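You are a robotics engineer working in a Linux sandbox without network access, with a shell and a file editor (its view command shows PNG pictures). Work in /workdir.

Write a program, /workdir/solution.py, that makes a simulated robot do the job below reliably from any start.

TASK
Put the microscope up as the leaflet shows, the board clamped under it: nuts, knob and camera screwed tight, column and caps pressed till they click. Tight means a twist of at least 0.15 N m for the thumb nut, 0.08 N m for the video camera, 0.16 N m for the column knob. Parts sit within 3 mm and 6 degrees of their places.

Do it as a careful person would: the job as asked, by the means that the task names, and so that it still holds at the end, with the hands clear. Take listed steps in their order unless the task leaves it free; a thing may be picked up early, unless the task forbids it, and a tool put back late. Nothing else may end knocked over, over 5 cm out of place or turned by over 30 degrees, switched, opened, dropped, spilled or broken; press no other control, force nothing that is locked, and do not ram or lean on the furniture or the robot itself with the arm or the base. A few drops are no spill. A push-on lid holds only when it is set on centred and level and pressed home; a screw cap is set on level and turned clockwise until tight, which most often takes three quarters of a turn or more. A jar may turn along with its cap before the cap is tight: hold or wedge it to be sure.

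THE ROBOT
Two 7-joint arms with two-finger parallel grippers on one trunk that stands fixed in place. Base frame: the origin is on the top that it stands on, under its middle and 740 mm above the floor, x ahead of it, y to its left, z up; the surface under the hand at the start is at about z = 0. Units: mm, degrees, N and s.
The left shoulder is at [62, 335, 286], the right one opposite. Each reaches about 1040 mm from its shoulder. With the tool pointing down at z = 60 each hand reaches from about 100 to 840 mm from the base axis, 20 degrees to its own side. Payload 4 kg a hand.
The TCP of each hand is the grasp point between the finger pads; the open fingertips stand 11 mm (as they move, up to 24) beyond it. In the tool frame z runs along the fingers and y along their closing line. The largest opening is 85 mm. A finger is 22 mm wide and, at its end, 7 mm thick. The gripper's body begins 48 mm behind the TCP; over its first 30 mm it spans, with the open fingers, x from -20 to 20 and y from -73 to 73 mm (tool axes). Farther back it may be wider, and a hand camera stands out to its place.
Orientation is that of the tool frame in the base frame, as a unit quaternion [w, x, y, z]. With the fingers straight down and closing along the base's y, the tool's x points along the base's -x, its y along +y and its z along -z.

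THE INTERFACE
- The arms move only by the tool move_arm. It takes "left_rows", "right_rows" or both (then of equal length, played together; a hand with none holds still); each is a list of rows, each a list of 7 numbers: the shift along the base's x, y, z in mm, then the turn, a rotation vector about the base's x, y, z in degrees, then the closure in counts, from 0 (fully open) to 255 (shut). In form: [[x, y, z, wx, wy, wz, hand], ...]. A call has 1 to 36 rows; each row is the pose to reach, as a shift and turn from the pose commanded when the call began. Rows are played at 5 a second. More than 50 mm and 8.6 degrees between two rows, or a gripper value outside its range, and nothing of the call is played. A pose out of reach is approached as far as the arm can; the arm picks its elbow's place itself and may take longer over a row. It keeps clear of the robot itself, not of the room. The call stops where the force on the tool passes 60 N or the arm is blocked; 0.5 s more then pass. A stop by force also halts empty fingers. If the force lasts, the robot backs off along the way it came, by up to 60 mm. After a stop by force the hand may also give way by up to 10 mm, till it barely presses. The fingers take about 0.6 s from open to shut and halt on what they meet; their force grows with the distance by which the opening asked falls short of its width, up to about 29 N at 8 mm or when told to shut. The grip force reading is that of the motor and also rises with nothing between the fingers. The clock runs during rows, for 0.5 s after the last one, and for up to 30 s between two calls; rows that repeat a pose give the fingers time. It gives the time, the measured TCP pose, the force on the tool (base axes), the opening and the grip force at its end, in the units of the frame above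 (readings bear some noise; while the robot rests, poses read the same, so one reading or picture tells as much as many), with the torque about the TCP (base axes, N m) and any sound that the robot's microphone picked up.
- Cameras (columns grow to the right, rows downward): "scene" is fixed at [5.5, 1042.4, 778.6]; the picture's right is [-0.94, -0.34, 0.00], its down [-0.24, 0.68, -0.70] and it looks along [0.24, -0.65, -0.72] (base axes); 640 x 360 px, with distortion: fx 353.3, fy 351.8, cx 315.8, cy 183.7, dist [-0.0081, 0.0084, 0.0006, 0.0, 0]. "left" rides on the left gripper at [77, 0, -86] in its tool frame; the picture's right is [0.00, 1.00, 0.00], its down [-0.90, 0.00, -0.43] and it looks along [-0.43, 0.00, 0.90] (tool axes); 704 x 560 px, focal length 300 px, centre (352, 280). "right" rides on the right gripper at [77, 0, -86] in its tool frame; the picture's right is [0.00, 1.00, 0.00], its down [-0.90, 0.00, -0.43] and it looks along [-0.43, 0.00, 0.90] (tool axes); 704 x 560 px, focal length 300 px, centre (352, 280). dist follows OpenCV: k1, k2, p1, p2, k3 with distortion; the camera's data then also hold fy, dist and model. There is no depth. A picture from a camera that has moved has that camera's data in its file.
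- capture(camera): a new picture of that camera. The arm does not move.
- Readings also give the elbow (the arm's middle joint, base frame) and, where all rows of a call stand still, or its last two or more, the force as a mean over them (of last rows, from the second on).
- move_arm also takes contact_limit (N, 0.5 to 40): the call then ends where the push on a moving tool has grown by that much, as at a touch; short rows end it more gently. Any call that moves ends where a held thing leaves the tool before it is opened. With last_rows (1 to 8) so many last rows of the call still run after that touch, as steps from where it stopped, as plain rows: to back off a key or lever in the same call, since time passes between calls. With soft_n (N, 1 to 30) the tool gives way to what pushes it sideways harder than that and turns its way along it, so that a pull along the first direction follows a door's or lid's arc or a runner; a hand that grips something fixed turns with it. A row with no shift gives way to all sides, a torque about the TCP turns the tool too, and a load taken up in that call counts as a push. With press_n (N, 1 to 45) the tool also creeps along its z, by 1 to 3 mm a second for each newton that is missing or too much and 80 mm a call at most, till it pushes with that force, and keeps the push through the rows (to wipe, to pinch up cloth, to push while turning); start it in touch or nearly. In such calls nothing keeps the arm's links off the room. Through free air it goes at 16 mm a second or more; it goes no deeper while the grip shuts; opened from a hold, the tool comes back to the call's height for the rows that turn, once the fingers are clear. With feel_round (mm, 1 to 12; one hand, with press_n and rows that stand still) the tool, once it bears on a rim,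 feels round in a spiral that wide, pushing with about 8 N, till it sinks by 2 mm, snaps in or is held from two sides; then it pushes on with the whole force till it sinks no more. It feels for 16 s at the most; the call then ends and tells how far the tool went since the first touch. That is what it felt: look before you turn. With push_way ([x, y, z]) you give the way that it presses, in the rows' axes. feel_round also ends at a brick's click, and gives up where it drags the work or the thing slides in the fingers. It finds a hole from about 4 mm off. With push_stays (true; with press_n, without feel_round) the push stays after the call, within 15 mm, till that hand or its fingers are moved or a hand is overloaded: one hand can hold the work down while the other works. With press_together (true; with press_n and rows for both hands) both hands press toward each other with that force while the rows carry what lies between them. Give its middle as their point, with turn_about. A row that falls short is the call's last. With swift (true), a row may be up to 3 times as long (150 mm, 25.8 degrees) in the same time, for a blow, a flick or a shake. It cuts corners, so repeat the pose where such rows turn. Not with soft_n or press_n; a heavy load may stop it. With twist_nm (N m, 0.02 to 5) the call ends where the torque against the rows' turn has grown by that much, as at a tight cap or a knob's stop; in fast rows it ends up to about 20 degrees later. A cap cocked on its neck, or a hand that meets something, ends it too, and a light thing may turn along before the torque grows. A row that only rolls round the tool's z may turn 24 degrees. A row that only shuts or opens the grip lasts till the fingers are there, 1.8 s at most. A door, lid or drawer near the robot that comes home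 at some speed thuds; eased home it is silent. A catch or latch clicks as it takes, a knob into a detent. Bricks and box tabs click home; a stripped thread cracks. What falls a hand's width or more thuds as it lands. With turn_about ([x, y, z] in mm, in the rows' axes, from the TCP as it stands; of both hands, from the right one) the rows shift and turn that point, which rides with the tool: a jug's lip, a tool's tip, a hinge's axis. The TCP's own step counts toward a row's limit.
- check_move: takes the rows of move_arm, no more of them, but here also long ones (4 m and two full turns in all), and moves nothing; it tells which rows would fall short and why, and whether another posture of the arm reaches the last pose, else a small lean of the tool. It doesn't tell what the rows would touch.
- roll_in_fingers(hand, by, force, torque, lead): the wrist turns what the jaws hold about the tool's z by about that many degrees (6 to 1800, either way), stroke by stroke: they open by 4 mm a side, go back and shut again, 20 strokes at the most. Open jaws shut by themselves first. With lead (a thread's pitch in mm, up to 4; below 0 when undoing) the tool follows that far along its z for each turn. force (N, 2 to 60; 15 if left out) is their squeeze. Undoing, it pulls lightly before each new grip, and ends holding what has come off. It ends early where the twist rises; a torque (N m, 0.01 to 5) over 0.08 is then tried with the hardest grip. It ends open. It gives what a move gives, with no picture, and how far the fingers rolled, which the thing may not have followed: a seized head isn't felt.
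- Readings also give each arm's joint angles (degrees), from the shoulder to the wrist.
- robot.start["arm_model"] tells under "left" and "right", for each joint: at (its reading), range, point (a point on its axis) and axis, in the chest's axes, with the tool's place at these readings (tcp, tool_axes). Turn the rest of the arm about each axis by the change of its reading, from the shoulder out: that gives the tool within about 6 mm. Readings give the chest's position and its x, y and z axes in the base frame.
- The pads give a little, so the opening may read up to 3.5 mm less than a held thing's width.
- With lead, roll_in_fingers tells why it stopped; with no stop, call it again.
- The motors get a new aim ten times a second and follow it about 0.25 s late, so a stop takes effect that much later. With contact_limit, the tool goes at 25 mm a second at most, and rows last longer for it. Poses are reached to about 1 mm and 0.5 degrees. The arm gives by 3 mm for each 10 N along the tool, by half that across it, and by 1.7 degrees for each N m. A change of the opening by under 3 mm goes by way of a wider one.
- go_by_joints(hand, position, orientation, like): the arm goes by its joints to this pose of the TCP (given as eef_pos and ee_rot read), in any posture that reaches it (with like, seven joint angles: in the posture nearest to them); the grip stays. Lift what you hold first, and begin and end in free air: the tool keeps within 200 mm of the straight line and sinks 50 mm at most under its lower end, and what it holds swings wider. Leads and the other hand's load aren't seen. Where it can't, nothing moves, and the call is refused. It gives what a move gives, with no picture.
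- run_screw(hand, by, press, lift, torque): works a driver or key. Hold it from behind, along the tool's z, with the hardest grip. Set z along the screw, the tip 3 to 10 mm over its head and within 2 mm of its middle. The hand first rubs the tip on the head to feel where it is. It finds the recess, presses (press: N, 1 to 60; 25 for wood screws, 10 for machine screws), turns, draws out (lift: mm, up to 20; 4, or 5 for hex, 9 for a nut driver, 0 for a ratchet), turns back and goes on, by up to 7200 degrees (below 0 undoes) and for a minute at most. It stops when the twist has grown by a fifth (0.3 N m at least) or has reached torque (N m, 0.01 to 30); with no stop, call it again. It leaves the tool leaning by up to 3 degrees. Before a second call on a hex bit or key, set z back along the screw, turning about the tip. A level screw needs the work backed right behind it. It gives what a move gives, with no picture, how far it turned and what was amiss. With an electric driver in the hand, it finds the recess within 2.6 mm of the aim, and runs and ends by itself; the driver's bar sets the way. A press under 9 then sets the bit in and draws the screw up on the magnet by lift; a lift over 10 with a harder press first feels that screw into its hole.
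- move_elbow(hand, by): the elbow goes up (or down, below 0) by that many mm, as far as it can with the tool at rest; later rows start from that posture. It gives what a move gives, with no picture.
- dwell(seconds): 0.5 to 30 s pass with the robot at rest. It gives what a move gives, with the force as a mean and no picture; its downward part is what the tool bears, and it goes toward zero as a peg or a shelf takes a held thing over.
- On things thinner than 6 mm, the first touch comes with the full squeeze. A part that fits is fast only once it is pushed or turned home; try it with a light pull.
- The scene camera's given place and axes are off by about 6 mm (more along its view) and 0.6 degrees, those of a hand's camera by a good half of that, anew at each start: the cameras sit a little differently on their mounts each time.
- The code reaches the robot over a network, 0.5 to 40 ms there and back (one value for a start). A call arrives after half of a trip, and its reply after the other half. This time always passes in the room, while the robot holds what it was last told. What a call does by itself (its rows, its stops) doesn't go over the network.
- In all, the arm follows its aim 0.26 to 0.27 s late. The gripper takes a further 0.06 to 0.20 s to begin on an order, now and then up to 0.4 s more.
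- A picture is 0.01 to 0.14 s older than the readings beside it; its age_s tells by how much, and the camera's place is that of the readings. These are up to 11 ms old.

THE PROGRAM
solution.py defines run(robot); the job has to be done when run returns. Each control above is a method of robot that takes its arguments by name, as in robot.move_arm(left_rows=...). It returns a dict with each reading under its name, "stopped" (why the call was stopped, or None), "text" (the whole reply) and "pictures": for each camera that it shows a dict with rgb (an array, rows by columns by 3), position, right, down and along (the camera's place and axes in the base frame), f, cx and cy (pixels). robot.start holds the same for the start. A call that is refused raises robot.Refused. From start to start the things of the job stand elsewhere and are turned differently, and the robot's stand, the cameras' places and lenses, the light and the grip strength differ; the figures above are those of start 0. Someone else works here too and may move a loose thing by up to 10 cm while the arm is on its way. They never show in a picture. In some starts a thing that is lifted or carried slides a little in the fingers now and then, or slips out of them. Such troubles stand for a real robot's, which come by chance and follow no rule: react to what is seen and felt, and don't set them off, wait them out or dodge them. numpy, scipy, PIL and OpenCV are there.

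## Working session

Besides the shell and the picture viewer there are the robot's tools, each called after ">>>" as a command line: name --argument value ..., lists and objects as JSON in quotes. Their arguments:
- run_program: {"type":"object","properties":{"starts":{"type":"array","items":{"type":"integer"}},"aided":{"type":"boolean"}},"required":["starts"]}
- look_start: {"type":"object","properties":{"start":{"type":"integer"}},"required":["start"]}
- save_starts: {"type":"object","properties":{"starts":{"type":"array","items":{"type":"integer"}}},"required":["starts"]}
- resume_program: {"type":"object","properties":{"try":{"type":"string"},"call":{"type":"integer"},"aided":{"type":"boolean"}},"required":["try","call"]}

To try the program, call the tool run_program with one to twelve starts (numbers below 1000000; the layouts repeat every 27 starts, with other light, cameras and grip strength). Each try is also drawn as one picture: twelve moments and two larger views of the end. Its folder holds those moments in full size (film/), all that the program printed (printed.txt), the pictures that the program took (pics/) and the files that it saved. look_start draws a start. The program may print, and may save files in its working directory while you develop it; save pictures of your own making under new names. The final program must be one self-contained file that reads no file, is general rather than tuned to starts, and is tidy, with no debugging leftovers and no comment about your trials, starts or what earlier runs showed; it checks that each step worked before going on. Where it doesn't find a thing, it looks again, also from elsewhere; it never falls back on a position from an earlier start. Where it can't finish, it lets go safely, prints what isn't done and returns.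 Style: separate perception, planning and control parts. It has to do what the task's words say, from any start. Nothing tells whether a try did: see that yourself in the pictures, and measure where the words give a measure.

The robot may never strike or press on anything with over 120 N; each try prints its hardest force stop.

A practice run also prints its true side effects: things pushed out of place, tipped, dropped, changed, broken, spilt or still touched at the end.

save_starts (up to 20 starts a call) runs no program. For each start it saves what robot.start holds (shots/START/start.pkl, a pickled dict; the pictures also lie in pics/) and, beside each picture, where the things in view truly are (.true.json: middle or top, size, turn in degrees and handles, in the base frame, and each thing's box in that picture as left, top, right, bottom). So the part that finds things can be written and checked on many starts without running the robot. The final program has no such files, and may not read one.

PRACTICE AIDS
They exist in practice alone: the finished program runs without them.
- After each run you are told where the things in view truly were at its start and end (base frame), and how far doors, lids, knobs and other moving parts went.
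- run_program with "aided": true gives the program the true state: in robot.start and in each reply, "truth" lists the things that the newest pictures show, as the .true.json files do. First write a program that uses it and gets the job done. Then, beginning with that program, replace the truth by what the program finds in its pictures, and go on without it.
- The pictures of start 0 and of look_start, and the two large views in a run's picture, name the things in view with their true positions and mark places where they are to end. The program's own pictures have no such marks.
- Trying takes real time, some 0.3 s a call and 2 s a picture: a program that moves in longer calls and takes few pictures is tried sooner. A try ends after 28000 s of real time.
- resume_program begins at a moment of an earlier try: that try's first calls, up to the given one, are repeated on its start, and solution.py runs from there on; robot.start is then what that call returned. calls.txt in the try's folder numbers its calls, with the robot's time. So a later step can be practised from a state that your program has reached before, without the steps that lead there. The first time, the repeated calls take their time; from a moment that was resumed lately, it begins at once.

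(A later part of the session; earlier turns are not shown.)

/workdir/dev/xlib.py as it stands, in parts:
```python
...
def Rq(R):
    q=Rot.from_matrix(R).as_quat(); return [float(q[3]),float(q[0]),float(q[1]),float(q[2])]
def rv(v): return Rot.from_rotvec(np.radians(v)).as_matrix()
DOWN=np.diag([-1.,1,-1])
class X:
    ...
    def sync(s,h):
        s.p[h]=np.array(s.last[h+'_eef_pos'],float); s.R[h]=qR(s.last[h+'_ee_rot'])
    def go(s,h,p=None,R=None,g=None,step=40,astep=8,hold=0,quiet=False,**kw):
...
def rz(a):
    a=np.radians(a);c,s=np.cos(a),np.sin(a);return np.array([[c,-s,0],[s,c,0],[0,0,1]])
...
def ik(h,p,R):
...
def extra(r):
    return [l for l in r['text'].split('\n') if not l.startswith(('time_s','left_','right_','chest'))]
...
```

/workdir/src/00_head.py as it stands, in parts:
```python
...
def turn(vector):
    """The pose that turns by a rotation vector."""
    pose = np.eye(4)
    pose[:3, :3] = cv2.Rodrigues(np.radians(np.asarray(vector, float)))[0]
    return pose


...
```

View /workdir/start0/pics/000_scene.png

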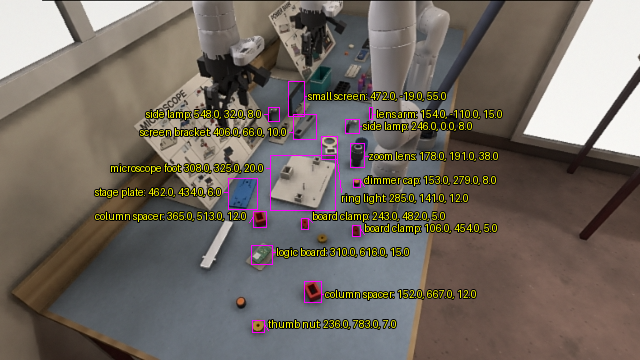

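```bash
cd /workdir && cat dims.txt | head -60; ls view runs/004_start0/pics; cat shots/7/pics/*scene*.true.json | head -c 3000
```

```text
E [-1.98  0.51  3.44 -0.05  0.07  0.16 -1.1  -0.43] med res 0.16
  per view sd [0.2  0.11 0.21]
  foot [-0.34 -1.17  0.    0.    0.    0.06] w=201.2 d=150.6 h=11.7 c=9.6 sx=42.4 sy=-15.0 sd=5.8 sh=37.4 px=73.0 py=-57.4 pd=5.2 ph=20.0 lx=84.9 ly=-15.0 lw=20.9 ld=20.6 lh=28.5 li=13.1 lc=2.6 cy=55.7 cw=36.8 cd=28.8 ch=36.5 ci=24.7 cj=16.6 cc=3.8
E [ 1.22  0.08  1.48  0.03  0.05  0.27 -0.55 -0.34] med res 0.14
  per view sd [0.11 0.11 0.16]
  stage [ 0.54  1.12  0.    0.    0.   -0.2 ] w=116.0 d=53.8 h=7.4 hx=42.0 hd=7.2 rx=42.2 rl=27.6 ry=10.0 rw=2.5 rh=9.8
  board [0.07 1.03 0.   0.   0.   0.49] w=51.9 d=27.9 lo=11.9 hi=15.7 sw=15.9 sd=17.6 sx=-11.0 sy=3.2 sh=16.8 bw=70.0 bd=50.0 bh=3.5 bx=0.0 by=0.0
E [ 0.64 -0.35 -2.21  0.12  0.06 -0.31 -0.58 -0.33] med res 0.20
  per view sd [0.16 0.15 0.25]
  clamp [-1.13  0.44  0.    0.    0.    0.22] a=13.1 b=12.8 d=15.9 h=9.4 hd=7.3 n=19.8 nd=7.8 nl=4.2 nh=9.4
  column [-0.73 -0.22  0.    0.    0.    0.34] w=24.2 L=151.0 t=3.7 tw=19.6 s=159.3 sd=7.7 a=22.5 b=28.1 ew=35.9 ed=15.7
E [-0.75  0.09  0.84  0.08 -0.32  0.1  -0.53 -0.7 ] med res 0.27
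  per view sd [0.11 0.16 0.26]
  spacer [-0.38 -1.    0.    0.    0.   -0.23] w=35.5 d=27.6 h=23.3 iw=24.1 id=16.2 c=3.0
  lamp [ 0.49  0.41 -0.49  4.87 -5.52  0.15] w=11.3 d=11.8 L=37.4 k=58.0 ex=-6.6 ez=68.4 hx=-11.3 hz=68.5 ha=-120.2 hl=19.9 hd=17.9 hc=4.7 nd=4.8
E [ 3.03 -0.13 -6.67 -0.07  0.14 -0.1  -0.64  0.68] med res 0.16
  per view sd [0.12 0.08 0.11]
  ring [-0.9  -0.77  0.    0.    0.   -0.05] w=35.9 d=27.9 h=23.4 iw=24.5 id=16.4 y=-69.8 D=57.6 I=37.5 rh=9.5 aw=17.8 ah=9.1
  arm [-0.9  -0.49  0.    0.    0.   -0.15] w=35.7 d=27.9 h=29.3 iw=24.4 id=16.2 y=-69.8 D=45.4 I=30.5 rh=13.4 aw=17.6 ah=13.2
E [ 1.42 -0.57  1.44  0.07  0.02  0.11 -1.04  0.49] med res 0.15
  per view sd [0.13 0.12 0.25]
  bracket [-0.16 -0.69  0.    0.    0.   -0.35] a=18.1 b=117.3 d=28.2 h=19.8 iw=24.9 id=16.7 x=89.0 sw=41.3 sd=10.9
  screen [ 0.23 -1.47  0.    0.    0.   -0.32] w=127.0 d=13.6 lo=23.3 hi=101.6
E [ 1.24 -2.86 -3.41 -0.04 -0.19 -0.3  -2.02 -0.14] med res 0.35
  per view sd [0.17 0.15 0.13]
  zoom [ 0.92  0.24  0.    0.    0.   -0.07] a=29.8 ah=29.6 b=40.0 bh=69.8 c=23.7 ch=74.8 g=17.5
  nut [ 1.2   1.    0.    0.    0.   -2.78] a=13.8 ah=2.8 b=24.2 bh=11.7 h=6.0
  cap [ 1.81  0.26  0.    0.    0.   -0.66] a=21.6 ah=13.8 b=16.5 bh=15.3
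E [-2.71 -2.94 -1.96 -0.14 -0.19 -0.14  0.21 -0.4 ] med res 0.32
  per view sd [0.13 0.13 0.11]
  knob [-0.43  0.32  0.    0.    0.   -0.45] a=19.5 ah=10.6 b=31.7 bh=22.6
  camera [1.16 0.64 0.   0.   0.   0.34] a=37.8 ah=5.0 b=38.5 bh=39.5 c=27.8
runs/004_start0/pics:
000_left.json
000_left.png
000_right.json
000_right.png
000_scene.json
000_scene.png
003_left.json
003_left.png
006_left.json
006_left.png
008_left.json
008_left.png
010_left.json
010_left.png
012_left.json
012_left.png
014_left.json
014_left.png
017_left.json
017_left.png
019_left.json
019_left.png
021_left.json
021_left.png
023_left.json
023_left.png
025_left.json
025_left.png
028_left.json
028_left.png
030_left.json
030_left.png
032_left.json
032_left.png
036_left.json
036_left.png
038_left.json
038_left.png
040_left.json
040_left.png
043_left.json
043_left.png
046_right.json
046_right.png
049_right.json
049_right.png
051_right.json
051_right.png

view:
a.png
b.png
ov0.png
ov1.png
ov2.png
{"time_s": 0.0, "things": [{"name": "microscope foot", "centre": [217.0, 94.0, 20.0], "size": [200.0, 150.0, 40.0], "yaw": 90.0, "tilt": 0, "foot_top_z": [0.0, 40.0], "box": [299, 174, 396, 253]}, {"name": "stage plate", "centre": [220.0, 302.0, 6.0], "size": [116.0, 54.0, 12.0], "yaw": 11.0, "tilt": 0, "foot_top_z": [0.0, 12.0], "box": [242, 208, 282, 261]}, {"name": "logic board", "centre": [265.0, 413.0, 15.0], "size": [52.0, 28.0, 5.0], "yaw": -60.0, "tilt": 0, "foot_top_z": [12.0, 17.0], "box": [199, 216, 223, 239]}, {"name": "board clamp", "centre": [357.0, 351.0, 5.0], "size": [33.0, 16.0, 10.0], "yaw": 46.0, "tilt": 0, "foot_top_z": [0.0, 10.0], "box": [222, 179, 236, 190]}, {"name": "column spacer", "centre": [319.0, 299.0, 12.0], "size": [36.0, 28.0, 24.0], "yaw": 175.0, "tilt": 0, "foot_top_z": [0.0, 24.0],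 "box": [246, 185, 260, 203]}, {"name": "column spacer", "centre": [131.0, 452.0, 12.0], "size": [36.0, 28.0, 24.0], "yaw": -117.0, "tilt": 0, "foot_top_z": [0.0, 24.0], "box": [196, 282, 217, 295]}, {"name": "ring light", "centre": [250.0, -111.0, 12.0], "size": [58.0, 113.0, 24.0], "yaw": -84.0, "tilt": 0, "foot_top_z": [0.0, 24.0], "box": [408, 154, 441, 201]}, {"name": "lens arm", "centre": [111.0, -80.0, 15.0], "size": [46.0, 107.0, 30.0], "yaw": -94.0, "tilt": 0, "foot_top_z": [0.0, 30.0], "box": [416, 212, 444, 259]}, {"name": "zoom lens", "centre": [358.0, -274.0, 38.0], "size": [40.0, 40.0, 76.0], "yaw": -115.0, "tilt": 0, "foot_top_z": [0.0, 76.0], "box": [466, 106, 489, 130]}, {"name": "screen bracket", "centre": [372.0, -64.0, 10.0], "size": [134.0, 28.0, 20.0], "yaw": -87.0, "tilt": 0, "foot_top_z": [0.0, 20.0], "box": [364, 125, 419, 152]}, {"name": "small screen", "centre": [458.0, -220.0, 55.0], "size": [128.0, 14.0, 96.0], "yaw": -95.0, "tilt": 0, "foot_top_z": [7.0, 103.0], "box": [416, 70, 476, 97]}, {"name": "side lamp", "centre": [403.0, 183.0, 9.0], "size": [39.0, 18.0, 74.0], "yaw": -125.0, "tilt": 90, "foot_top_z": [-3.0, 20.0], "box": [280, 139, 304, 164]}, {"name": "side lamp", "centre": [512.0, -159.0, 8.0], "size": [39.0, 18.0, 74.0], "yaw": -179.0, "tilt": 88, "foot_top_z": [-3.0, 19.0], "box": [397, 75, 421, 88]}, {"name": "thumb nut", "centre": [337.0, 67.0, 7.0], "size": [25.0, 25.0, 13.0], "yaw": 46.0, "tilt": 0, "foot_top_z": [0.0, 13.0], "box": [339, 159, 349, 169]}, {"name": "dimmer cap", "centre": [426.0, 544.0, 8.0], "size": [22.0, 22.0, 16.0], "yaw": -76.0, "tilt": 0, "foot_top_z": [0.0, 16.0], "box": [141, 173, 152, 183]}, {"name": "thumb nut", "centre": [462.0, 264.0, 7.0], "size": [25.0, 25.0, 13.0], "yaw": 73.0, "tilt": 0, "foot_top_z":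 [0.0, 13.0], "box": [249, 132, 260, 142]}]}
```

```bash
cd /workdir/dev && python crops.py 300 6 foot:0 stage:0 board:0 clamp:1 column:1 spacer:1 lamp:1 ring:1 arm:1 bracket:1 screen:1,3 zoom:2 nutcap:2 knob:2 camera:2 lamp:3 post:1
```

```text
(no output)
```

View /workdir/view/a.png

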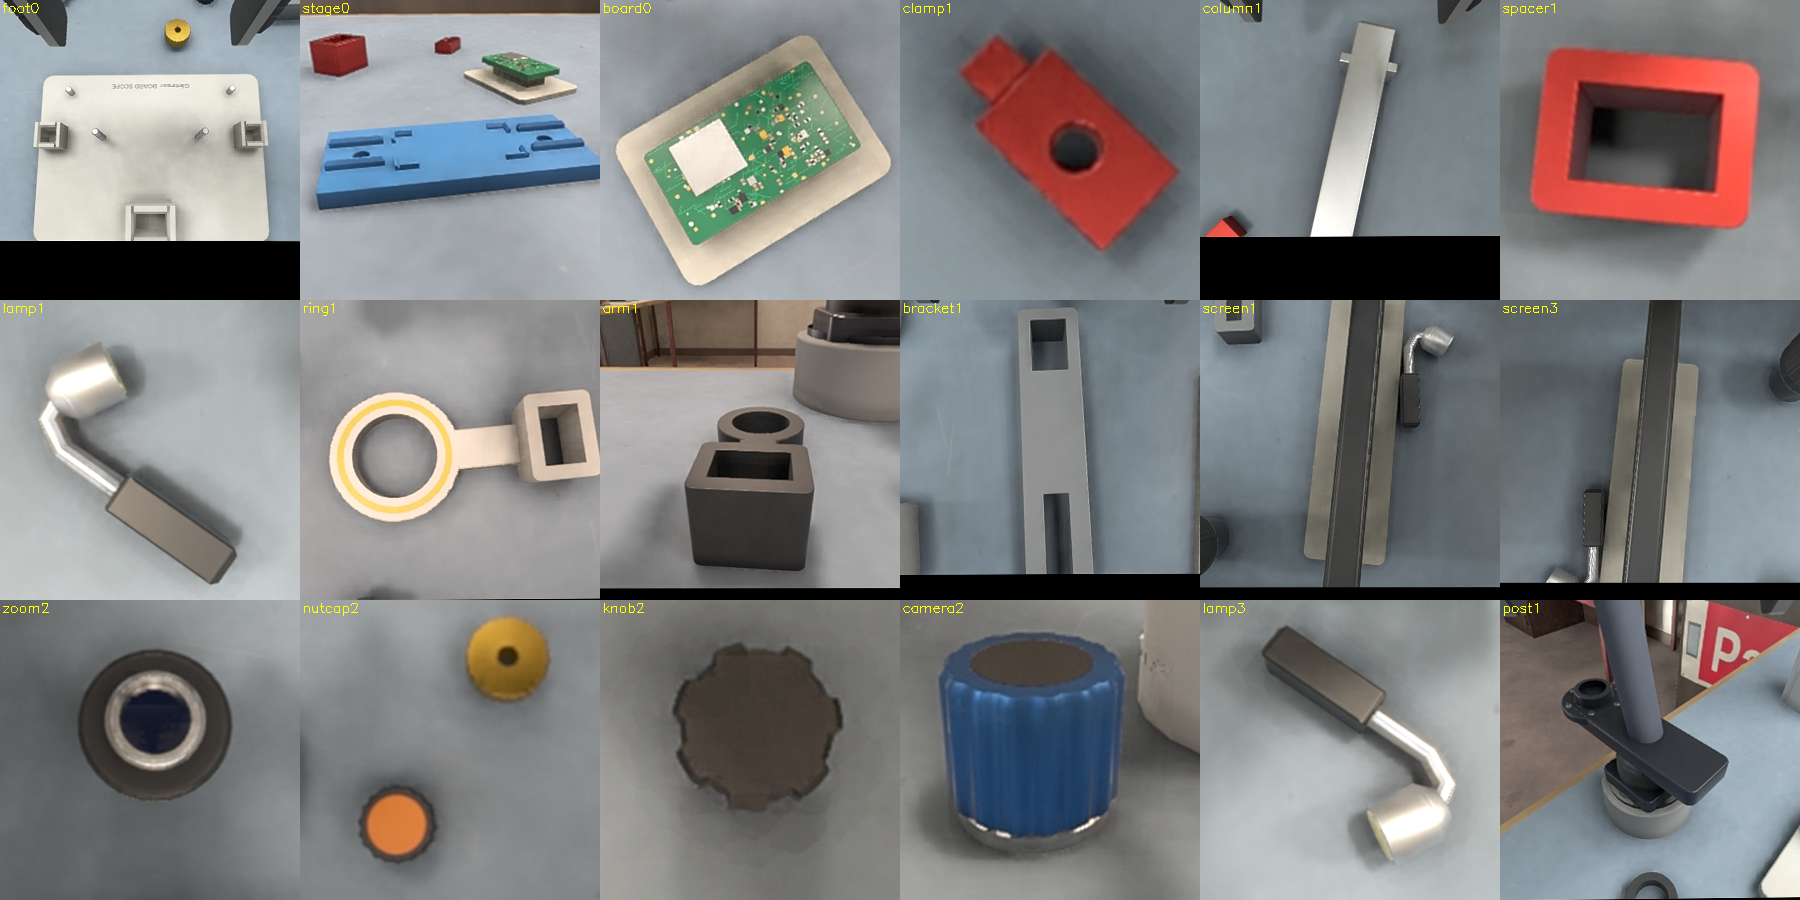

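View /workdir/view/ov0.png

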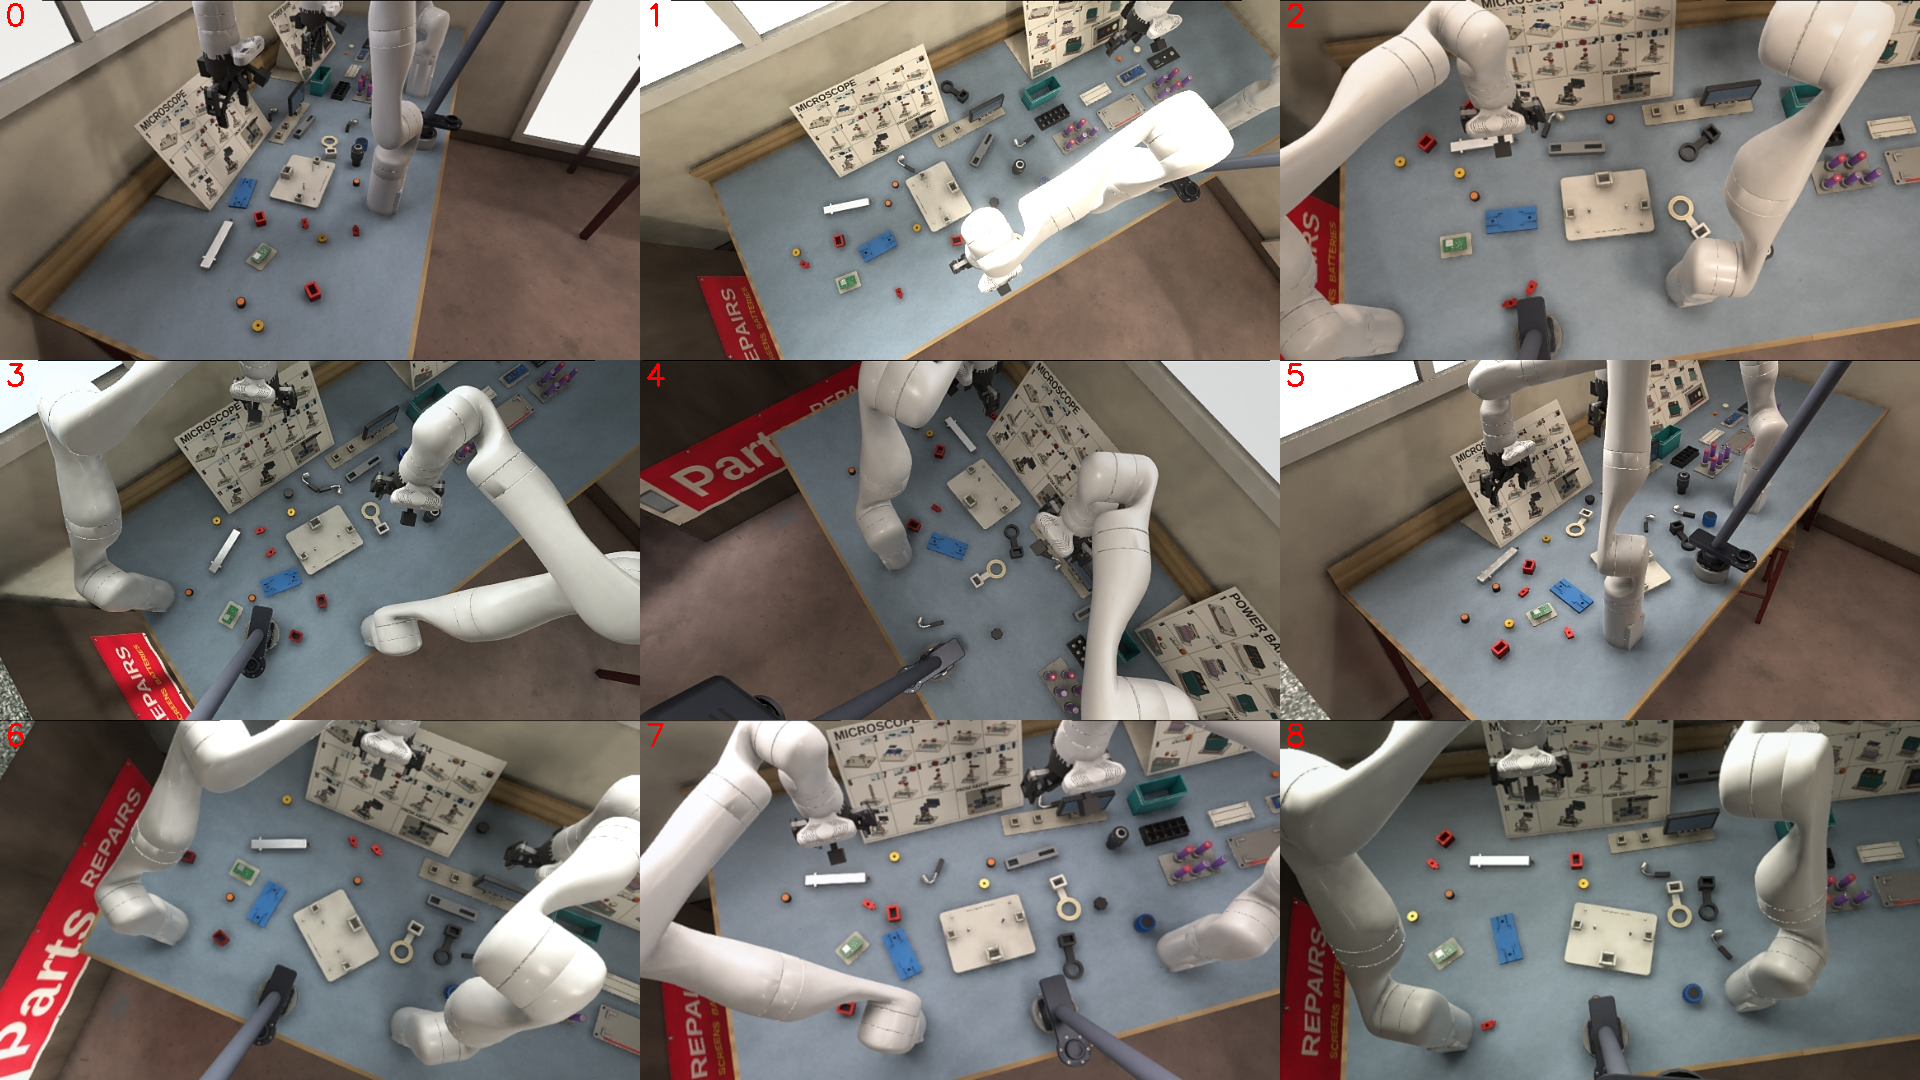

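```bash
cd /workdir && cat > dev/plib.py <<'EOF'
import sys
def T(x,y,z=0,yaw=0):
    M=np.eye(4);M[:3,:3]=rz(yaw);M[:3,3]=x,y,z;return M
def TR(R,p=(0,0,0)):
    M=np.eye(4);M[:3,:3]=R;M[:3,3]=p;return M
FOOT=T(217,94,0,90)
def G(o): return int(np.clip((85.2-o)*3,0,255))
def tip(o): return 11+np.sqrt(57.15**2-(o/2-4.8)**2)-43.4
def say(x,h,tag):
    r=x.last;print(tag,'p',r[h+'_eef_pos'],'F',r[h+'_force'],'T',r[h+'_torque'],'op',r[h+'_opening'],'gf',r[h+'_grip_force'],'q7',r[h+'_joint angles'][6],'t',r['time_s'],'|',r['stopped'],[e[:300] for e in extra(r) if not e.startswith('truth')],[k for k in r if not k.startswith(('left','right','chest','time_s','text','stopped','pictures','truth'))])
def truth(x,h,*names):
    r=x.r.capture(camera=h)
    for t in r.get('truth',[]):
        if any(n in t['name'] for n in names): print('   true',{k:v for k,v in t.items() if k not in('box','size')})
def goT(x,h,M,dz=0,**kw): return x.go(h,M[:3,3]+[0,0,dz],M[:3,:3],quiet=True,**kw)
def fine(x,h,M,dz=0):
    goT(x,h,M,dz,hold=1)
    for i in range(3):
        e=M[:3,3]+[0,0,dz]-x.last[h+'_eef_pos']
        if np.abs(e).max()<.25: break
        x.go(h,x.p[h]+e,quiet=True)
def down(x,h,d,**kw): return x.go(h,x.p[h]-[0,0,d],quiet=True,**kw)
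def over(x,h,M,z=230):
    if x.p[h][2]<z-5: x.go(h,[*x.p[h][:2],z],quiet=True)
    p=np.array([*M[:2,3],z]);c=[q for q in ik(h,p,M[:3,:3]) if any(np.abs(np.array(q)-k).max()<60 for k in ik(h,M[:3,3],M[:3,:3]))]
    q=min(c,key=lambda v:np.abs(np.array(v)-x.last[h+'_joint angles']).sum())
    r=x.r.go_by_joints(hand=h,position=[float(v) for v in p],orientation=Rq(M[:3,:3]),like=q);x.last=r;x.p[h]=p;x.R[h]=M[:3,:3]
    if r['stopped']: say(x,h,'JSTOP')
def grip(x,h,g): return x.go(h,g=g,hold=1,quiet=True)
def pick(x,h,M,o,z=230):
    over(x,h,M,z);goT(x,h,M,30,g=G(o));fine(x,h,M,4);goT(x,h,M);grip(x,h,255);say(x,h,'picked');goT(x,h,M,40,step=15,hold=2);say(x,h,'lifted')
def choose(h,A,Bs,gs):
    best=None
    for B in Bs:
        for g in gs:
            qs=[ik(h,(M@g)[:3,3],(M@g)[:3,:3]) for M in(A,B)]
            if all(qs):
                c=max(min(max(abs(k[6]),abs(k[4])) for k in q) for q in qs)
                if best is None or c<best[0]: best=(c,A@g,B@g)
    return best[1:]
def tops(x,y,z,yaws): return [TR(rz(a)@DOWN,(x,y,z)) for a in yaws]
def press(x,h,n,rows=8,**kw):
    x.last=x.r.move_arm(**{h+'_rows':[[0,0,0,0,0,0,x.g[h]]]*rows},press_n=n,**kw);x.sync(h);say(x,h,f'press{n}')
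def start(robot):
    sys.stdout=open('log.txt','w',buffering=1);x=X(robot)
    for h in x.g: x.g[h]=255 if robot.start[h+'_grip_force']>15 else G(robot.start[h+'_opening'])
    return x
EOF
cat dev/xlib.py dev/plib.py > solution.py; cat >> solution.py <<'EOF'
def run(robot):
    x=start(robot);h='right'
    over(x,'left',TR(rz(-100)@DOWN,(150,750,330)),330)
    over(x,h,TR(rz(-130)@DOWN,(330,190,50)))
    for o in (85,54,24,10):
        x.go(h,[330,190,tip(o)+6],g=G(o),hold=2,quiet=True);down(x,h,12,step=.6,contact_limit=2.5);say(x,h,f'touch {o} {tip(o):.1f}')
    A,B=choose(h,T(220,302,0,11),[FOOT@T(0,-15,12,a) for a in(0,180)],tops(0,0,tip(54)+1.5,(0,180)))
    pick(x,h,A,72);over(x,h,B,120);fine(x,h,B,32);truth(x,h,'stage','foot')
    down(x,h,35,step=2,contact_limit=5);say(x,h,'stage down');print('want',B[:3,3])
    if x.p[h][2]>B[2,3]+3: press(x,h,8,feel_round=4)
    grip(x,h,G(70));goT(x,h,B,80);truth(x,h,'stage','foot')
    A,B=choose(h,T(387,36),[FOOT@T(-73,-57,12,a) for a in range(0,360,30)],tops(0,0,tip(21)+3,range(0,360,30)))
    pick(x,h,A,45,120);over(x,h,B,120);fine(x,h,B,12);truth(x,h,'cap')
    down(x,h,14,step=1,contact_limit=3);say(x,h,'cap down');print('want',B[:3,3])
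    for n in (5,10,15,20,30): press(x,h,n,6)
    grip(x,h,G(40));goT(x,h,B,80);truth(x,h,'cap','foot')
    A,B=choose(h,T(337,67),[FOOT@T(-42,-15,30,a) for a in range(0,360,30)],tops(0,0,tip(24)+3,range(0,360,30)))
    pick(x,h,A,45,120);over(x,h,B,120);fine(x,h,B,14);truth(x,h,'nut')
    down(x,h,16,step=1,contact_limit=3);say(x,h,'nut down');print('want',B[:3,3])
    press(x,h,4,6)
    for k in range(3):
        x.go(h,R=rz(-50)@x.R[h],astep=12,quiet=True,press_n=4,twist_nm=.2);x.sync(h);say(x,h,'turn')
    truth(x,h,'nut')
    for k in range(3):
        x.last=robot.roll_in_fingers(hand=h,by=720,lead=1.5,torque=.2);x.sync(h);say(x,h,'roll');truth(x,h,'nut','foot')
    x.g[h]=G(40);goT(x,h,TR(x.R[h],x.p[h]),80);truth(x,h,'nut')
EOF
```

```text
(no output)
```

>>> run_program --starts '[7]' --aided true

```text
start 7: the program ran to its end; ended at 292 s after 88 calls; force stops 0; side effects: none; picture: runs/008_start7/film.png
truly, at the start (base frame, mm): microscope foot middle [217.0, 94.0, 20.0], turned 90.0 degrees; stage plate middle [220.0, 302.0, 6.0], turned 11.0 degrees; logic board middle [265.0, 413.0, 15.0], turned -60.0 degrees; board clamp middle [357.0, 351.0, 5.0], turned 46.0 degrees; column spacer middle [319.0, 299.0, 12.0], turned 175.0 degrees; column spacer middle [131.0, 452.0, 12.0], turned -117.0 degrees; ring light middle [250.0, -111.0, 12.0], turned -84.0 degrees; lens arm middle [111.0, -80.0, 15.0], turned -94.0 degrees; zoom lens middle [358.0, -274.0, 38.0], turned -115.0 degrees; screen bracket middle [372.0, -64.0, 10.0], turned -87.0 degrees; small screen middle [458.0, -220.0, 55.0], turned -95.0 degrees; side lamp middle [403.0, 183.0, 9.0], turned -125.0 degrees; side lamp middle [512.0, -159.0, 8.0], turned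 -179.0 degrees; thumb nut middle [337.0, 67.0, 7.0], turned 46.0 degrees; dimmer cap middle [426.0, 544.0, 8.0], turned -76.0 degrees; thumb nut middle [462.0, 264.0, 7.0], turned 73.0 degrees
truly, at the end (base frame, mm): microscope foot middle [217.0, 94.0, 20.0], turned 90.0 degrees; stage plate middle [232.0, 95.0, 20.0], turned 89.0 degrees; logic board middle [265.0, 413.0, 15.0], turned -60.0 degrees; board clamp middle [357.0, 351.0, 5.0], turned 46.0 degrees; column spacer middle [319.0, 299.0, 12.0], turned 175.0 degrees; board clamp middle [216.0, 513.0, 5.0], turned -112.0 degrees; ring light middle [250.0, -111.0, 12.0], turned -84.0 degrees; lens arm middle [111.0, -80.0, 15.0], turned -94.0 degrees; zoom lens middle [358.0, -274.0, 38.0], turned -115.0 degrees; screen bracket middle [372.0, -64.0, 10.0], turned -87.0 degrees; small screen middle [458.0, -220.0, 55.0], turned -95.0 degrees; side lamp middle [403.0, 183.0, 9.0], turned -125.0 degrees; side lamp middle [512.0, -159.0, 8.0], turned -179.0 degrees; thumb nut middle [232.0, 52.0, 38.0], turned 46.0 degrees; dimmer cap middle [426.0, 544.0, 8.0], turned -76.0 degrees; thumb nut middle [462.0, 264.0, 7.0], turned 73.0 degrees
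```

```bash
cd /workdir && cat $(ls -d runs/* | tail -1)/log.txt
```

```text
touch 85 10.6 p [330.0, 190.0, 10.8] F [0.5, 0.2, 1.0] T [0.02, -0.02, -0.01] op 85.2 gf 0.5 q7 -11.7 t 24.1 | stopped in row 14 (right hand): the force on the tool changed by as much as was asked; the commanded pose now lies on the row's line, as far along as the tool got ["right joints allow a turn about the tool's z of: [200.0, -220.0]", "stopped in row 14 (right hand): the force on the tool changed by as much as was asked; the commanded pose now lies on the row's line, as far along as the tool got"] []
touch 54 20.3 p [330.0, 189.4, 20.1] F [0.1, 0.1, 1.2] T [0.02, -0.02, 0.02] op 54.2 gf 0.1 q7 -12.0 t 28.3 | stopped in row 13 (right hand): the force on the tool changed by as much as was asked; the commanded pose now lies on the row's line, as far along as the tool got ["right joints allow a turn about the tool's z of: [200.0, -220.0]", "stopped in row 13 (right hand): the force on the tool changed by as much as was asked; the commanded pose now lies on the row's line, as far along as the tool got"] []
touch 24 24.3 p [329.9, 190.9, 23.8] F [-0.3, -0.2, 1.2] T [0.03, 0.0, 0.01] op 23.9 gf 0.0 q7 -12.1 t 32.6 | stopped in row 13 (right hand): the force on the tool changed by as much as was asked; the commanded pose now lies on the row's line, as far along as the tool got ["right joints allow a turn about the tool's z of: [200.0, -220.0]", "stopped in row 13 (right hand): the force on the tool changed by as much as was asked; the commanded pose now lies on the row's line, as far along as the tool got"] []
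touch 10 24.7 p [329.8, 189.3, 24.3] F [-0.5, 0.0, 0.3] T [0.02, 0.01, 0.0] op 9.9 gf 0.0 q7 -12.0 t 36.8 | stopped in row 13 (right hand): the force on the tool changed by as much as was asked; the commanded pose now lies on the row's line, as far along as the tool got ["right joints allow a turn about the tool's z of: [200.0, -220.0]", "stopped in row 13 (right hand): the force on the tool changed by as much as was asked; the commanded pose now lies on the row's line, as far along as the tool got"] []
picked p [220.3, 301.5, 21.9] F [-0.3, -0.9, 2.3] T [-0.08, -0.01, 0.0] op 53.8 gf 29.2 q7 -64.6 t 49.3 | None ["right joints allow a turn about the tool's z of: [130.0, -270.0]"] []
lifted p [219.7, 301.7, 60.7] F [-0.1, 0.5, -0.4] T [0.02, 0.02, -0.01] op 53.8 gf 30.2 q7 -64.6 t 50.8 | None ["right joints allow a turn about the tool's z of: [130.0, -260.0]"] []
   true {'name': 'microscope foot', 'centre': [217.0, 94.0, 20.0], 'yaw': 90.0, 'tilt': 0, 'foot_top_z': [0.0, 40.0]}
   true {'name': 'stage plate', 'centre': [232.0, 95.0, 50.0], 'yaw': 90.0, 'tilt': 0, 'foot_top_z': [44.0, 56.0]}
stage down p [231.7, 94.1, 35.8] F [-0.3, 0.5, 0.4] T [-0.07, -0.05, 0.01] op 53.8 gf 29.3 q7 20.3 t 64.4 | stopped in row 18 (right hand): the force on the tool changed by as much as was asked; the commanded pose now lies on the row's line, as far along as the tool got ["right joints allow a turn about the tool's z of: [240.0, -210.0]", "stopped in row 18 (right hand): the force on the tool changed by as much as was asked; the commanded pose now lies on the row's line, as far along as the tool got"] []
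want [232.          94.          33.76196445]
   true {'name': 'microscope foot', 'centre': [217.0, 94.0, 20.0], 'yaw': 90.0, 'tilt': 0, 'foot_top_z': [0.0, 40.0]}
   true {'name': 'stage plate', 'centre': [232.0, 95.0, 20.0], 'yaw': 90.0, 'tilt': 0, 'foot_top_z': [14.0, 26.0]}
picked p [386.5, 36.0, 28.2] F [0.2, 0.2, 0.1] T [-0.01, -0.02, -0.01] op 21.8 gf 29.5 q7 11.0 t 75.4 | None ["right joints allow a turn about the tool's z of: [240.0, -210.0]"] []
lifted p [386.9, 36.0, 67.9] F [0.2, -0.2, 0.2] T [0.02, 0.0, 0.0] op 21.8 gf 29.7 q7 11.0 t 77.0 | None ["right joints allow a turn about the tool's z of: [240.0, -210.0]"] []
   true {'name': 'dimmer cap', 'centre': [426.0, 544.0, 8.0], 'yaw': -76.0, 'tilt': 0, 'foot_top_z': [0.0, 16.0]}
cap down p [274.1, 19.5, 50.0] F [0.3, -0.3, 0.4] T [0.01, -0.02, 0.0] op 21.8 gf 29.5 q7 0.7 t 83.9 | stopped in row 3 (right hand): the force on the tool changed by as much as was asked; the commanded pose now lies on the row's line, as far along as the tool got ["right joints allow a turn about the tool's z of: [240.0, -230.0]", "stopped in row 3 (right hand): the force on the tool changed by as much as was asked; the commanded pose now lies on the row's line, as far along as the tool got"] []
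want [274.          21.          39.46503759]
press5 p [274.9, 21.0, 50.0] F [-0.2, 0.1, 3.8] T [-0.05, 0.0, -0.01] op 21.8 gf 30.1 q7 0.7 t 85.7 | None ["right joints allow a turn about the tool's z of: [240.0, -230.0]"] []
press10 p [274.5, 21.8, 43.0] F [-1.8, 0.0, 8.8] T [-0.02, 0.07, 0.0] op 21.8 gf 29.8 q7 0.7 t 87.4 | None ["right joints allow a turn about the tool's z of: [240.0, -230.0]"] []
press15 p [274.3, 22.1, 41.9] F [-3.2, -0.1, 15.0] T [0.03, 0.1, 0.02] op 21.8 gf 29.6 q7 0.8 t 89.2 | None ["right joints allow a turn about the tool's z of: [240.0, -230.0]", 'heard: snap'] ['heard']
press20 p [274.3, 22.2, 41.7] F [-3.6, -0.1, 19.3] T [0.02, 0.08, 0.02] op 21.8 gf 30.1 q7 0.7 t 90.9 | None ["right joints allow a turn about the tool's z of: [240.0, -230.0]"] []
press30 p [274.5, 22.5, 39.5] F [-5.6, -3.1, 30.4] T [0.05, 0.27, 0.06] op 21.8 gf 29.9 q7 1.1 t 92.7 | None ["right joints allow a turn about the tool's z of: [240.0, -230.0]"] []
   true {'name': 'microscope foot', 'centre': [217.0, 94.0, 20.0], 'yaw': 90.0, 'tilt': 0, 'foot_top_z': [0.0, 40.0]}
   true {'name': 'dimmer cap', 'centre': [426.0, 544.0, 8.0], 'yaw': -76.0, 'tilt': 0, 'foot_top_z': [0.0, 16.0]}
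picked p [336.7, 67.6, 27.6] F [0.3, 0.6, -0.3] T [-0.02, 0.0, -0.03] op 24.3 gf 29.6 q7 3.7 t 103.5 | None ["right joints allow a turn about the tool's z of: [230.0, -220.0]"] []
lifted p [336.6, 66.7, 67.2] F [-0.6, -0.4, -0.2] T [0.03, 0.0, 0.01] op 24.3 gf 29.4 q7 3.7 t 105.1 | None ["right joints allow a turn about the tool's z of: [230.0, -220.0]"] []
   true {'name': 'thumb nut', 'centre': [232.0, 52.0, 51.0], 'yaw': 46.0, 'tilt': 0, 'foot_top_z': [44.0, 57.0]}
   true {'name': 'thumb nut', 'centre': [462.0, 264.0, 7.0], 'yaw': 73.0, 'tilt': 0, 'foot_top_z': [0.0, 13.0]}
nut down p [232.0, 52.1, 65.8] F [0.0, 0.5, -0.5] T [-0.03, 0.0, -0.02] op 24.3 gf 29.1 q7 -6.9 t 113.1 | stopped in row 8 (right hand): the force on the tool changed by as much as was asked; the commanded pose now lies on the row's line, as far along as the tool got ["right joints allow a turn about the tool's z of: [220.0, -240.0]", "stopped in row 8 (right hand): the force on the tool changed by as much as was asked; the commanded pose now lies on the row's line, as far along as the tool got"] []
want [232.         52.         57.2946426]
press4 p [232.0, 52.1, 65.7] F [-0.9, -3.3, 4.6] T [-0.05, 0.02, 0.0] op 24.3 gf 29.5 q7 -6.9 t 114.8 | None ["right joints allow a turn about the tool's z of: [220.0, -240.0]"] []
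turn p [232.1, 52.0, 65.6] F [-1.4, -3.7, 3.1] T [0.02, -0.03, 0.0] op 24.3 gf 29.7 q7 -43.9 t 116.7 | None ["right joints allow a turn about the tool's z of: [170.0, -290.0]"] []
turn p [232.0, 51.9, 65.4] F [-0.5, -3.2, 2.7] T [0.02, -0.02, 0.01] op 24.1 gf 30.0 q7 -82.1 t 118.5 | None ["right joints allow a turn about the tool's z of: [120.0, -340.0]"] []
turn p [231.9, 51.9, 65.3] F [-1.2, -3.0, 2.9] T [0.03, -0.03, 0.01] op 24.1 gf 29.7 q7 -121.6 t 120.4 | None ["right joints allow a turn about the tool's z of: [70.0, -360.0]"] []
   true {'name': 'thumb nut', 'centre': [232.0, 52.0, 44.0], 'yaw': -104.0, 'tilt': 0, 'foot_top_z': [38.0, 51.0]}
   true {'name': 'thumb nut', 'centre': [462.0, 264.0, 7.0], 'yaw': 73.0, 'tilt': 0, 'foot_top_z': [0.0, 13.0]}
roll p [232.2, 52.0, 63.2] F [0.1, -0.4, -0.3] T [0.05, -0.02, -0.01] op 37.3 gf 0.1 q7 -125.3 t 178.7 | None ['fingers rolled: 720.0', 'strokes: 5'] ['fingers rolled', 'strokes']
   true {'name': 'microscope foot', 'centre': [217.0, 94.0, 20.0], 'yaw': 90.0, 'tilt': 0, 'foot_top_z': [0.0, 40.0]}
   true {'name': 'thumb nut', 'centre': [232.0, 52.0, 42.0], 'yaw': -104.0, 'tilt': 0, 'foot_top_z': [36.0, 49.0]}
   true {'name': 'thumb nut', 'centre': [462.0, 264.0, 7.0], 'yaw': 73.0, 'tilt': 0, 'foot_top_z': [0.0, 13.0]}
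roll p [231.9, 51.6, 62.0] F [-0.3, -0.4, -0.4] T [-0.02, 0.0, 0.02] op 37.3 gf 0.0 q7 -126.6 t 237.3 | None ['fingers rolled: 720.0', 'strokes: 5'] ['fingers rolled', 'strokes']
   true {'name': 'microscope foot', 'centre': [217.0, 94.0, 20.0], 'yaw': 90.0, 'tilt': 0, 'foot_top_z': [0.0, 40.0]}
   true {'name': 'thumb nut', 'centre': [232.0, 52.0, 40.0], 'yaw': -105.0, 'tilt': 0, 'foot_top_z': [34.0, 47.0]}
   true {'name': 'thumb nut', 'centre': [462.0, 264.0, 7.0], 'yaw': 73.0, 'tilt': 0, 'foot_top_z': [0.0, 13.0]}
roll p [231.5, 51.5, 61.9] F [0.2, 0.4, -0.5] T [-0.06, 0.03, -0.01] op 37.7 gf 0.0 q7 -104.5 t 291.0 | the twist at the wrist rose to the torque asked for ['fingers rolled: 551.0', 'strokes: 5', 'stopped: the twist at the wrist rose to the torque asked for'] ['fingers rolled', 'strokes']
   true {'name': 'microscope foot', 'centre': [217.0, 94.0, 20.0], 'yaw': 90.0, 'tilt': 0, 'foot_top_z': [0.0, 40.0]}
   true {'name': 'thumb nut', 'centre': [232.0, 52.0, 38.0], 'yaw': 46.0, 'tilt': 0, 'foot_top_z': [32.0, 45.0]}
   true {'name': 'thumb nut', 'centre': [462.0, 264.0, 7.0], 'yaw': 73.0, 'tilt': 0, 'foot_top_z': [0.0, 13.0]}
   true {'name': 'thumb nut', 'centre': [232.0, 52.0, 38.0], 'yaw': 46.0, 'tilt': 0, 'foot_top_z': [32.0, 45.0]}
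```

```bash
cd /workdir
sed -i "s/if not e.startswith('truth')\]/if not e.startswith(('truth','stopped','left joints','right joints'))]/; s/'|',r\['stopped'\]/'|',str(r['stopped'])[:70]/" dev/plib.py
cat dev/xlib.py dev/plib.py > solution.py; cat >> solution.py <<'EOF'
def rx(a): return rv([a,0,0])
def put(x,h,A,B,o,up,name,z=300,extra=8):
    pick(x,h,A,o,z);over(x,h,B,z);fine(x,h,B,up);truth(x,h,name)
    down(x,h,up+extra,step=4,contact_limit=6);say(x,h,name+' down');print('want',B[:3,3])
    if x.p[h][2]>B[2,3]+8:
        press(x,h,8,feel_round=4);down(x,h,max(2,x.p[h][2]-B[2,3]+extra),step=4,contact_limit=6);say(x,h,name+' down')
def leave(x,h,o,*names):
    grip(x,h,G(o));goT(x,h,TR(x.R[h],x.p[h]-60*x.R[h][:,2]));truth(x,h,*names)
def run(robot):
    x=start(robot);h='left'
    over(x,'right',TR(rz(-90)@DOWN,(300,-500,330)),330)
    C=T(439.5,414.3,8,-11.7)@TR(rx(90))@T(0,0,-78)
    g=TR(rx(-45)@rz(-90)@DOWN,(0,0,100))@T(0,0,-tip(24)-2)
    print(C@g)
    A,B=choose(h,C,[FOOT@T(0,55,14,a) for a in(0,180)],[g])
    put(x,h,A,B,50,34,'column')
    w=dict(push_way=[0,0,-1])
    for n in (5,10,15,20,25,30,40):
        press(x,h,n,6,**w)
        if 'heard' in x.last: break
    truth(x,h,'column');leave(x,h,50,'column','foot')
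    gs=[TR(rx(s*55)@rz(s*90+180)@DOWN,(0,0,12))@T(0,0,-tip(36)+12) for s in(1,-1)]
    A,B=choose(h,T(319,298.5,0,175),[FOOT@T(0,55,44,a) for a in(0,180)],gs);print(A,B)
    put(x,h,A,B,60,136,'spacer',extra=4);leave(x,h,60,'column','foot')
EOF
cat > /tmp/t.py <<'EOF'
exec(open('/workdir/solution.py').read())
C=T(439.5,414.3,8,-11.7)@TR(rx(90))@T(0,0,-78)
g=TR(rx(-45)@rz(-90)@DOWN,(0,0,100))@T(0,0,-tip(24)-2)
np.set_printoptions(precision=2,suppress=True)
print(choose('left',C,[FOOT@T(0,55,14,a) for a in(0,180)],[g]))
gs=[TR(rx(s*55)@rz(s*90+180)@DOWN,(0,0,12))@T(0,0,-tip(36)+12) for s in(1,-1)]
print(choose('left',T(319,298.5,0,175),[FOOT@T(0,55,44,a) for a in(0,180)],gs))
EOF
python /tmp/t.py
```

```text
(array([[  0.14,   0.98,   0.14, 431.27],
       [  0.69,  -0.2 ,   0.69, 374.55],
       [  0.71,   0.  ,  -0.71,  26.59],
       [  0.  ,   0.  ,   0.  ,   1.  ]]), array([[ -0.71,   0.  ,   0.71, 143.41],
       [ -0.  ,   1.  ,  -0.  ,  94.  ],
       [ -0.71,  -0.  ,  -0.71, 132.59],
       [  0.  ,   0.  ,   0.  ,   1.  ]]))
(array([[ -0.05,  -1.  ,  -0.07, 319.8 ],
       [ -0.57,   0.09,  -0.82, 307.64],
       [  0.82,  -0.  ,  -0.57,  18.43],
       [  0.  ,   0.  ,   0.  ,   1.  ]]), array([[  0.57,  -0.  ,   0.82, 152.82],
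       [ -0.  ,  -1.  ,  -0.  ,  94.  ],
       [  0.82,  -0.  ,  -0.57,  62.43],
       [  0.  ,   0.  ,   0.  ,   1.  ]]))
```

```bash
cd /workdir && cat >> dev/plib.py <<'EOF'
def rx(a): return rv([a,0,0])
def put(x,h,A,B,o,up,name,z=300,extra=8):
    pick(x,h,A,o,z);over(x,h,B,z);fine(x,h,B,up);truth(x,h,name)
    down(x,h,up+extra,step=4.5,contact_limit=6);say(x,h,name+' down');print('want',B[:3,3])
    if x.p[h][2]>B[2,3]+8:
        press(x,h,8,feel_round=4,push_way=[0,0,-1]);down(x,h,max(2,x.p[h][2]-B[2,3]+extra),step=4.5,contact_limit=6);say(x,h,name+' down')
def leave(x,h,o,*names):
    grip(x,h,G(o));goT(x,h,TR(x.R[h],x.p[h]-60*x.R[h][:,2]));truth(x,h,*names)
EOF
cat dev/xlib.py dev/plib.py > solution.py; cat >> solution.py <<'EOF'
def run(robot):
    x=start(robot);h='left'
    over(x,'right',TR(rz(-200)@DOWN,(300,-500,330)),330)
    C=T(439.5,414.3,8,-11.7)@TR(rx(90))@T(0,0,-78)
    g=TR(rx(-45)@rz(-90)@DOWN,(0,0,100))@T(0,0,-tip(24)-2)
    A,B=choose(h,C,[FOOT@T(0,55,14,a) for a in(180,)],[g])
    put(x,h,A,B,50,34,'column')
    w=dict(push_way=[0,0,-1])
    for n in (5,10,15,20,25,30,40):
        press(x,h,n,6,**w)
        if 'heard' in x.last: break
    truth(x,h,'column');leave(x,h,50,'column','foot')
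    gs=[TR(rx(s*35)@rz(s*90+180)@DOWN,(0,0,14))@T(0,0,-tip(36)+6) for s in(1,-1)]
    gs=[g@T(0,0,0,180) if g[2,0]>0 else g for g in gs]
    A,B=choose(h,T(319,298.5,0,175),[FOOT@T(0,55,44,a) for a in(0,180)],gs);print(A.round(2),B.round(2))
    put(x,h,A,B,60,138,'spacer',extra=4);leave(x,h,60,'column','foot')
    over(x,'left',TR(rz(-100)@DOWN,(150,750,330)),330);h='right'
    A,B=choose(h,T(249.7,-111.3,0,-84)@T(0,42.5),[FOOT@T(0,55,68)],tops(0,-70,tip(58)+1.5,(0,180)))
    put(x,h,A,B,78,114,'ring',extra=4);leave(x,h,75,'ring')
    A,B=choose(h,T(110.7,-80.2,0,-94.1)@T(0,39.5),[FOOT@T(0,55,92)],tops(0,-70,tip(46)+2.5,(0,180)))
    print(A.round(2),B.round(2))
EOF
```

```text
(no output)
```

>>> run_program --starts '[7]' --aided true

```text
start 7: the program crashed; ended at 96 s after 49 calls; force stops 0; side effects: none; picture: runs/009_start7/film.png
truly, at the start (base frame, mm): microscope foot middle [217.0, 94.0, 20.0], turned 90.0 degrees; stage plate middle [220.0, 302.0, 6.0], turned 11.0 degrees; logic board middle [265.0, 413.0, 15.0], turned -60.0 degrees; board clamp middle [357.0, 351.0, 5.0], turned 46.0 degrees; column spacer middle [319.0, 299.0, 12.0], turned 175.0 degrees; column spacer middle [131.0, 452.0, 12.0], turned -117.0 degrees; ring light middle [250.0, -111.0, 12.0], turned -84.0 degrees; lens arm middle [111.0, -80.0, 15.0], turned -94.0 degrees; zoom lens middle [358.0, -274.0, 38.0], turned -115.0 degrees; screen bracket middle [372.0, -64.0, 10.0], turned -87.0 degrees; small screen middle [458.0, -220.0, 55.0], turned -95.0 degrees; side lamp middle [403.0, 183.0, 9.0], turned -125.0 degrees; side lamp middle [512.0, -159.0, 8.0], turned -179.0 degrees; thumb nut middle [337.0, 67.0, 7.0], turned 46.0 degrees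; dimmer cap middle [426.0, 544.0, 8.0], turned -76.0 degrees; thumb nut middle [462.0, 264.0, 7.0], turned 73.0 degrees
truly, at the end (base frame, mm): microscope foot middle [217.0, 94.0, 20.0], turned 90.0 degrees; stage plate middle [220.0, 303.0, 6.0], turned 11.0 degrees; logic board middle [265.0, 413.0, 15.0], turned -60.0 degrees; board clamp middle [357.0, 351.0, 5.0], turned 46.0 degrees; column spacer middle [162.0, 94.0, 56.0], turned -89.0 degrees; board clamp middle [216.0, 513.0, 5.0], turned -112.0 degrees; ring light middle [250.0, -111.0, 12.0], turned -84.0 degrees; lens arm middle [111.0, -80.0, 15.0], turned -94.0 degrees; zoom lens middle [358.0, -274.0, 38.0], turned -115.0 degrees; screen bracket middle [372.0, -64.0, 10.0], turned -87.0 degrees; small screen middle [458.0, -220.0, 55.0], turned -95.0 degrees; side lamp middle [403.0, 183.0, 9.0], turned -125.0 degrees; side lamp middle [512.0, -159.0, 8.0], turned -179.0 degrees; thumb nut middle [337.0, 67.0, 7.0], turned 46.0 degrees; dimmer cap middle [426.0, 544.0, 8.0], turned -76.0 degrees; thumb nut middle [462.0, 264.0, 7.0], turned 73.0 degrees
Traceback (most recent call last):
  File "solution.py", line 166, in run
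    put(x,h,A,B,78,114,'ring',extra=4);leave(x,h,75,'ring')
    ~~~^^^^^^^^^^^^^^^^^^^^^^^^^^^^^^^
  File "solution.py", line 142, in put
    pick(x,h,A,o,z);over(x,h,B,z);fine(x,h,B,up);truth(x,h,name)
    ~~~~^^^^^^^^^^^
  File "solution.py", line 123, in pick
    over(x,h,M,z);goT(x,h,M,30,g=G(o));fine(x,h,M,4);goT(x,h,M);grip(x,h,255);say(x,h,'picked');goT(x,h,M,40,step=15,hold=2);say(x,h,'lifted')
    ~~~~^^^^^^^^^
  File "solution.py", line 118, in over
    q=min(c,key=lambda v:np.abs(np.array(v)-x.last[h+'_joint angles']).sum())
ValueError: min() iterable argument is empty
```

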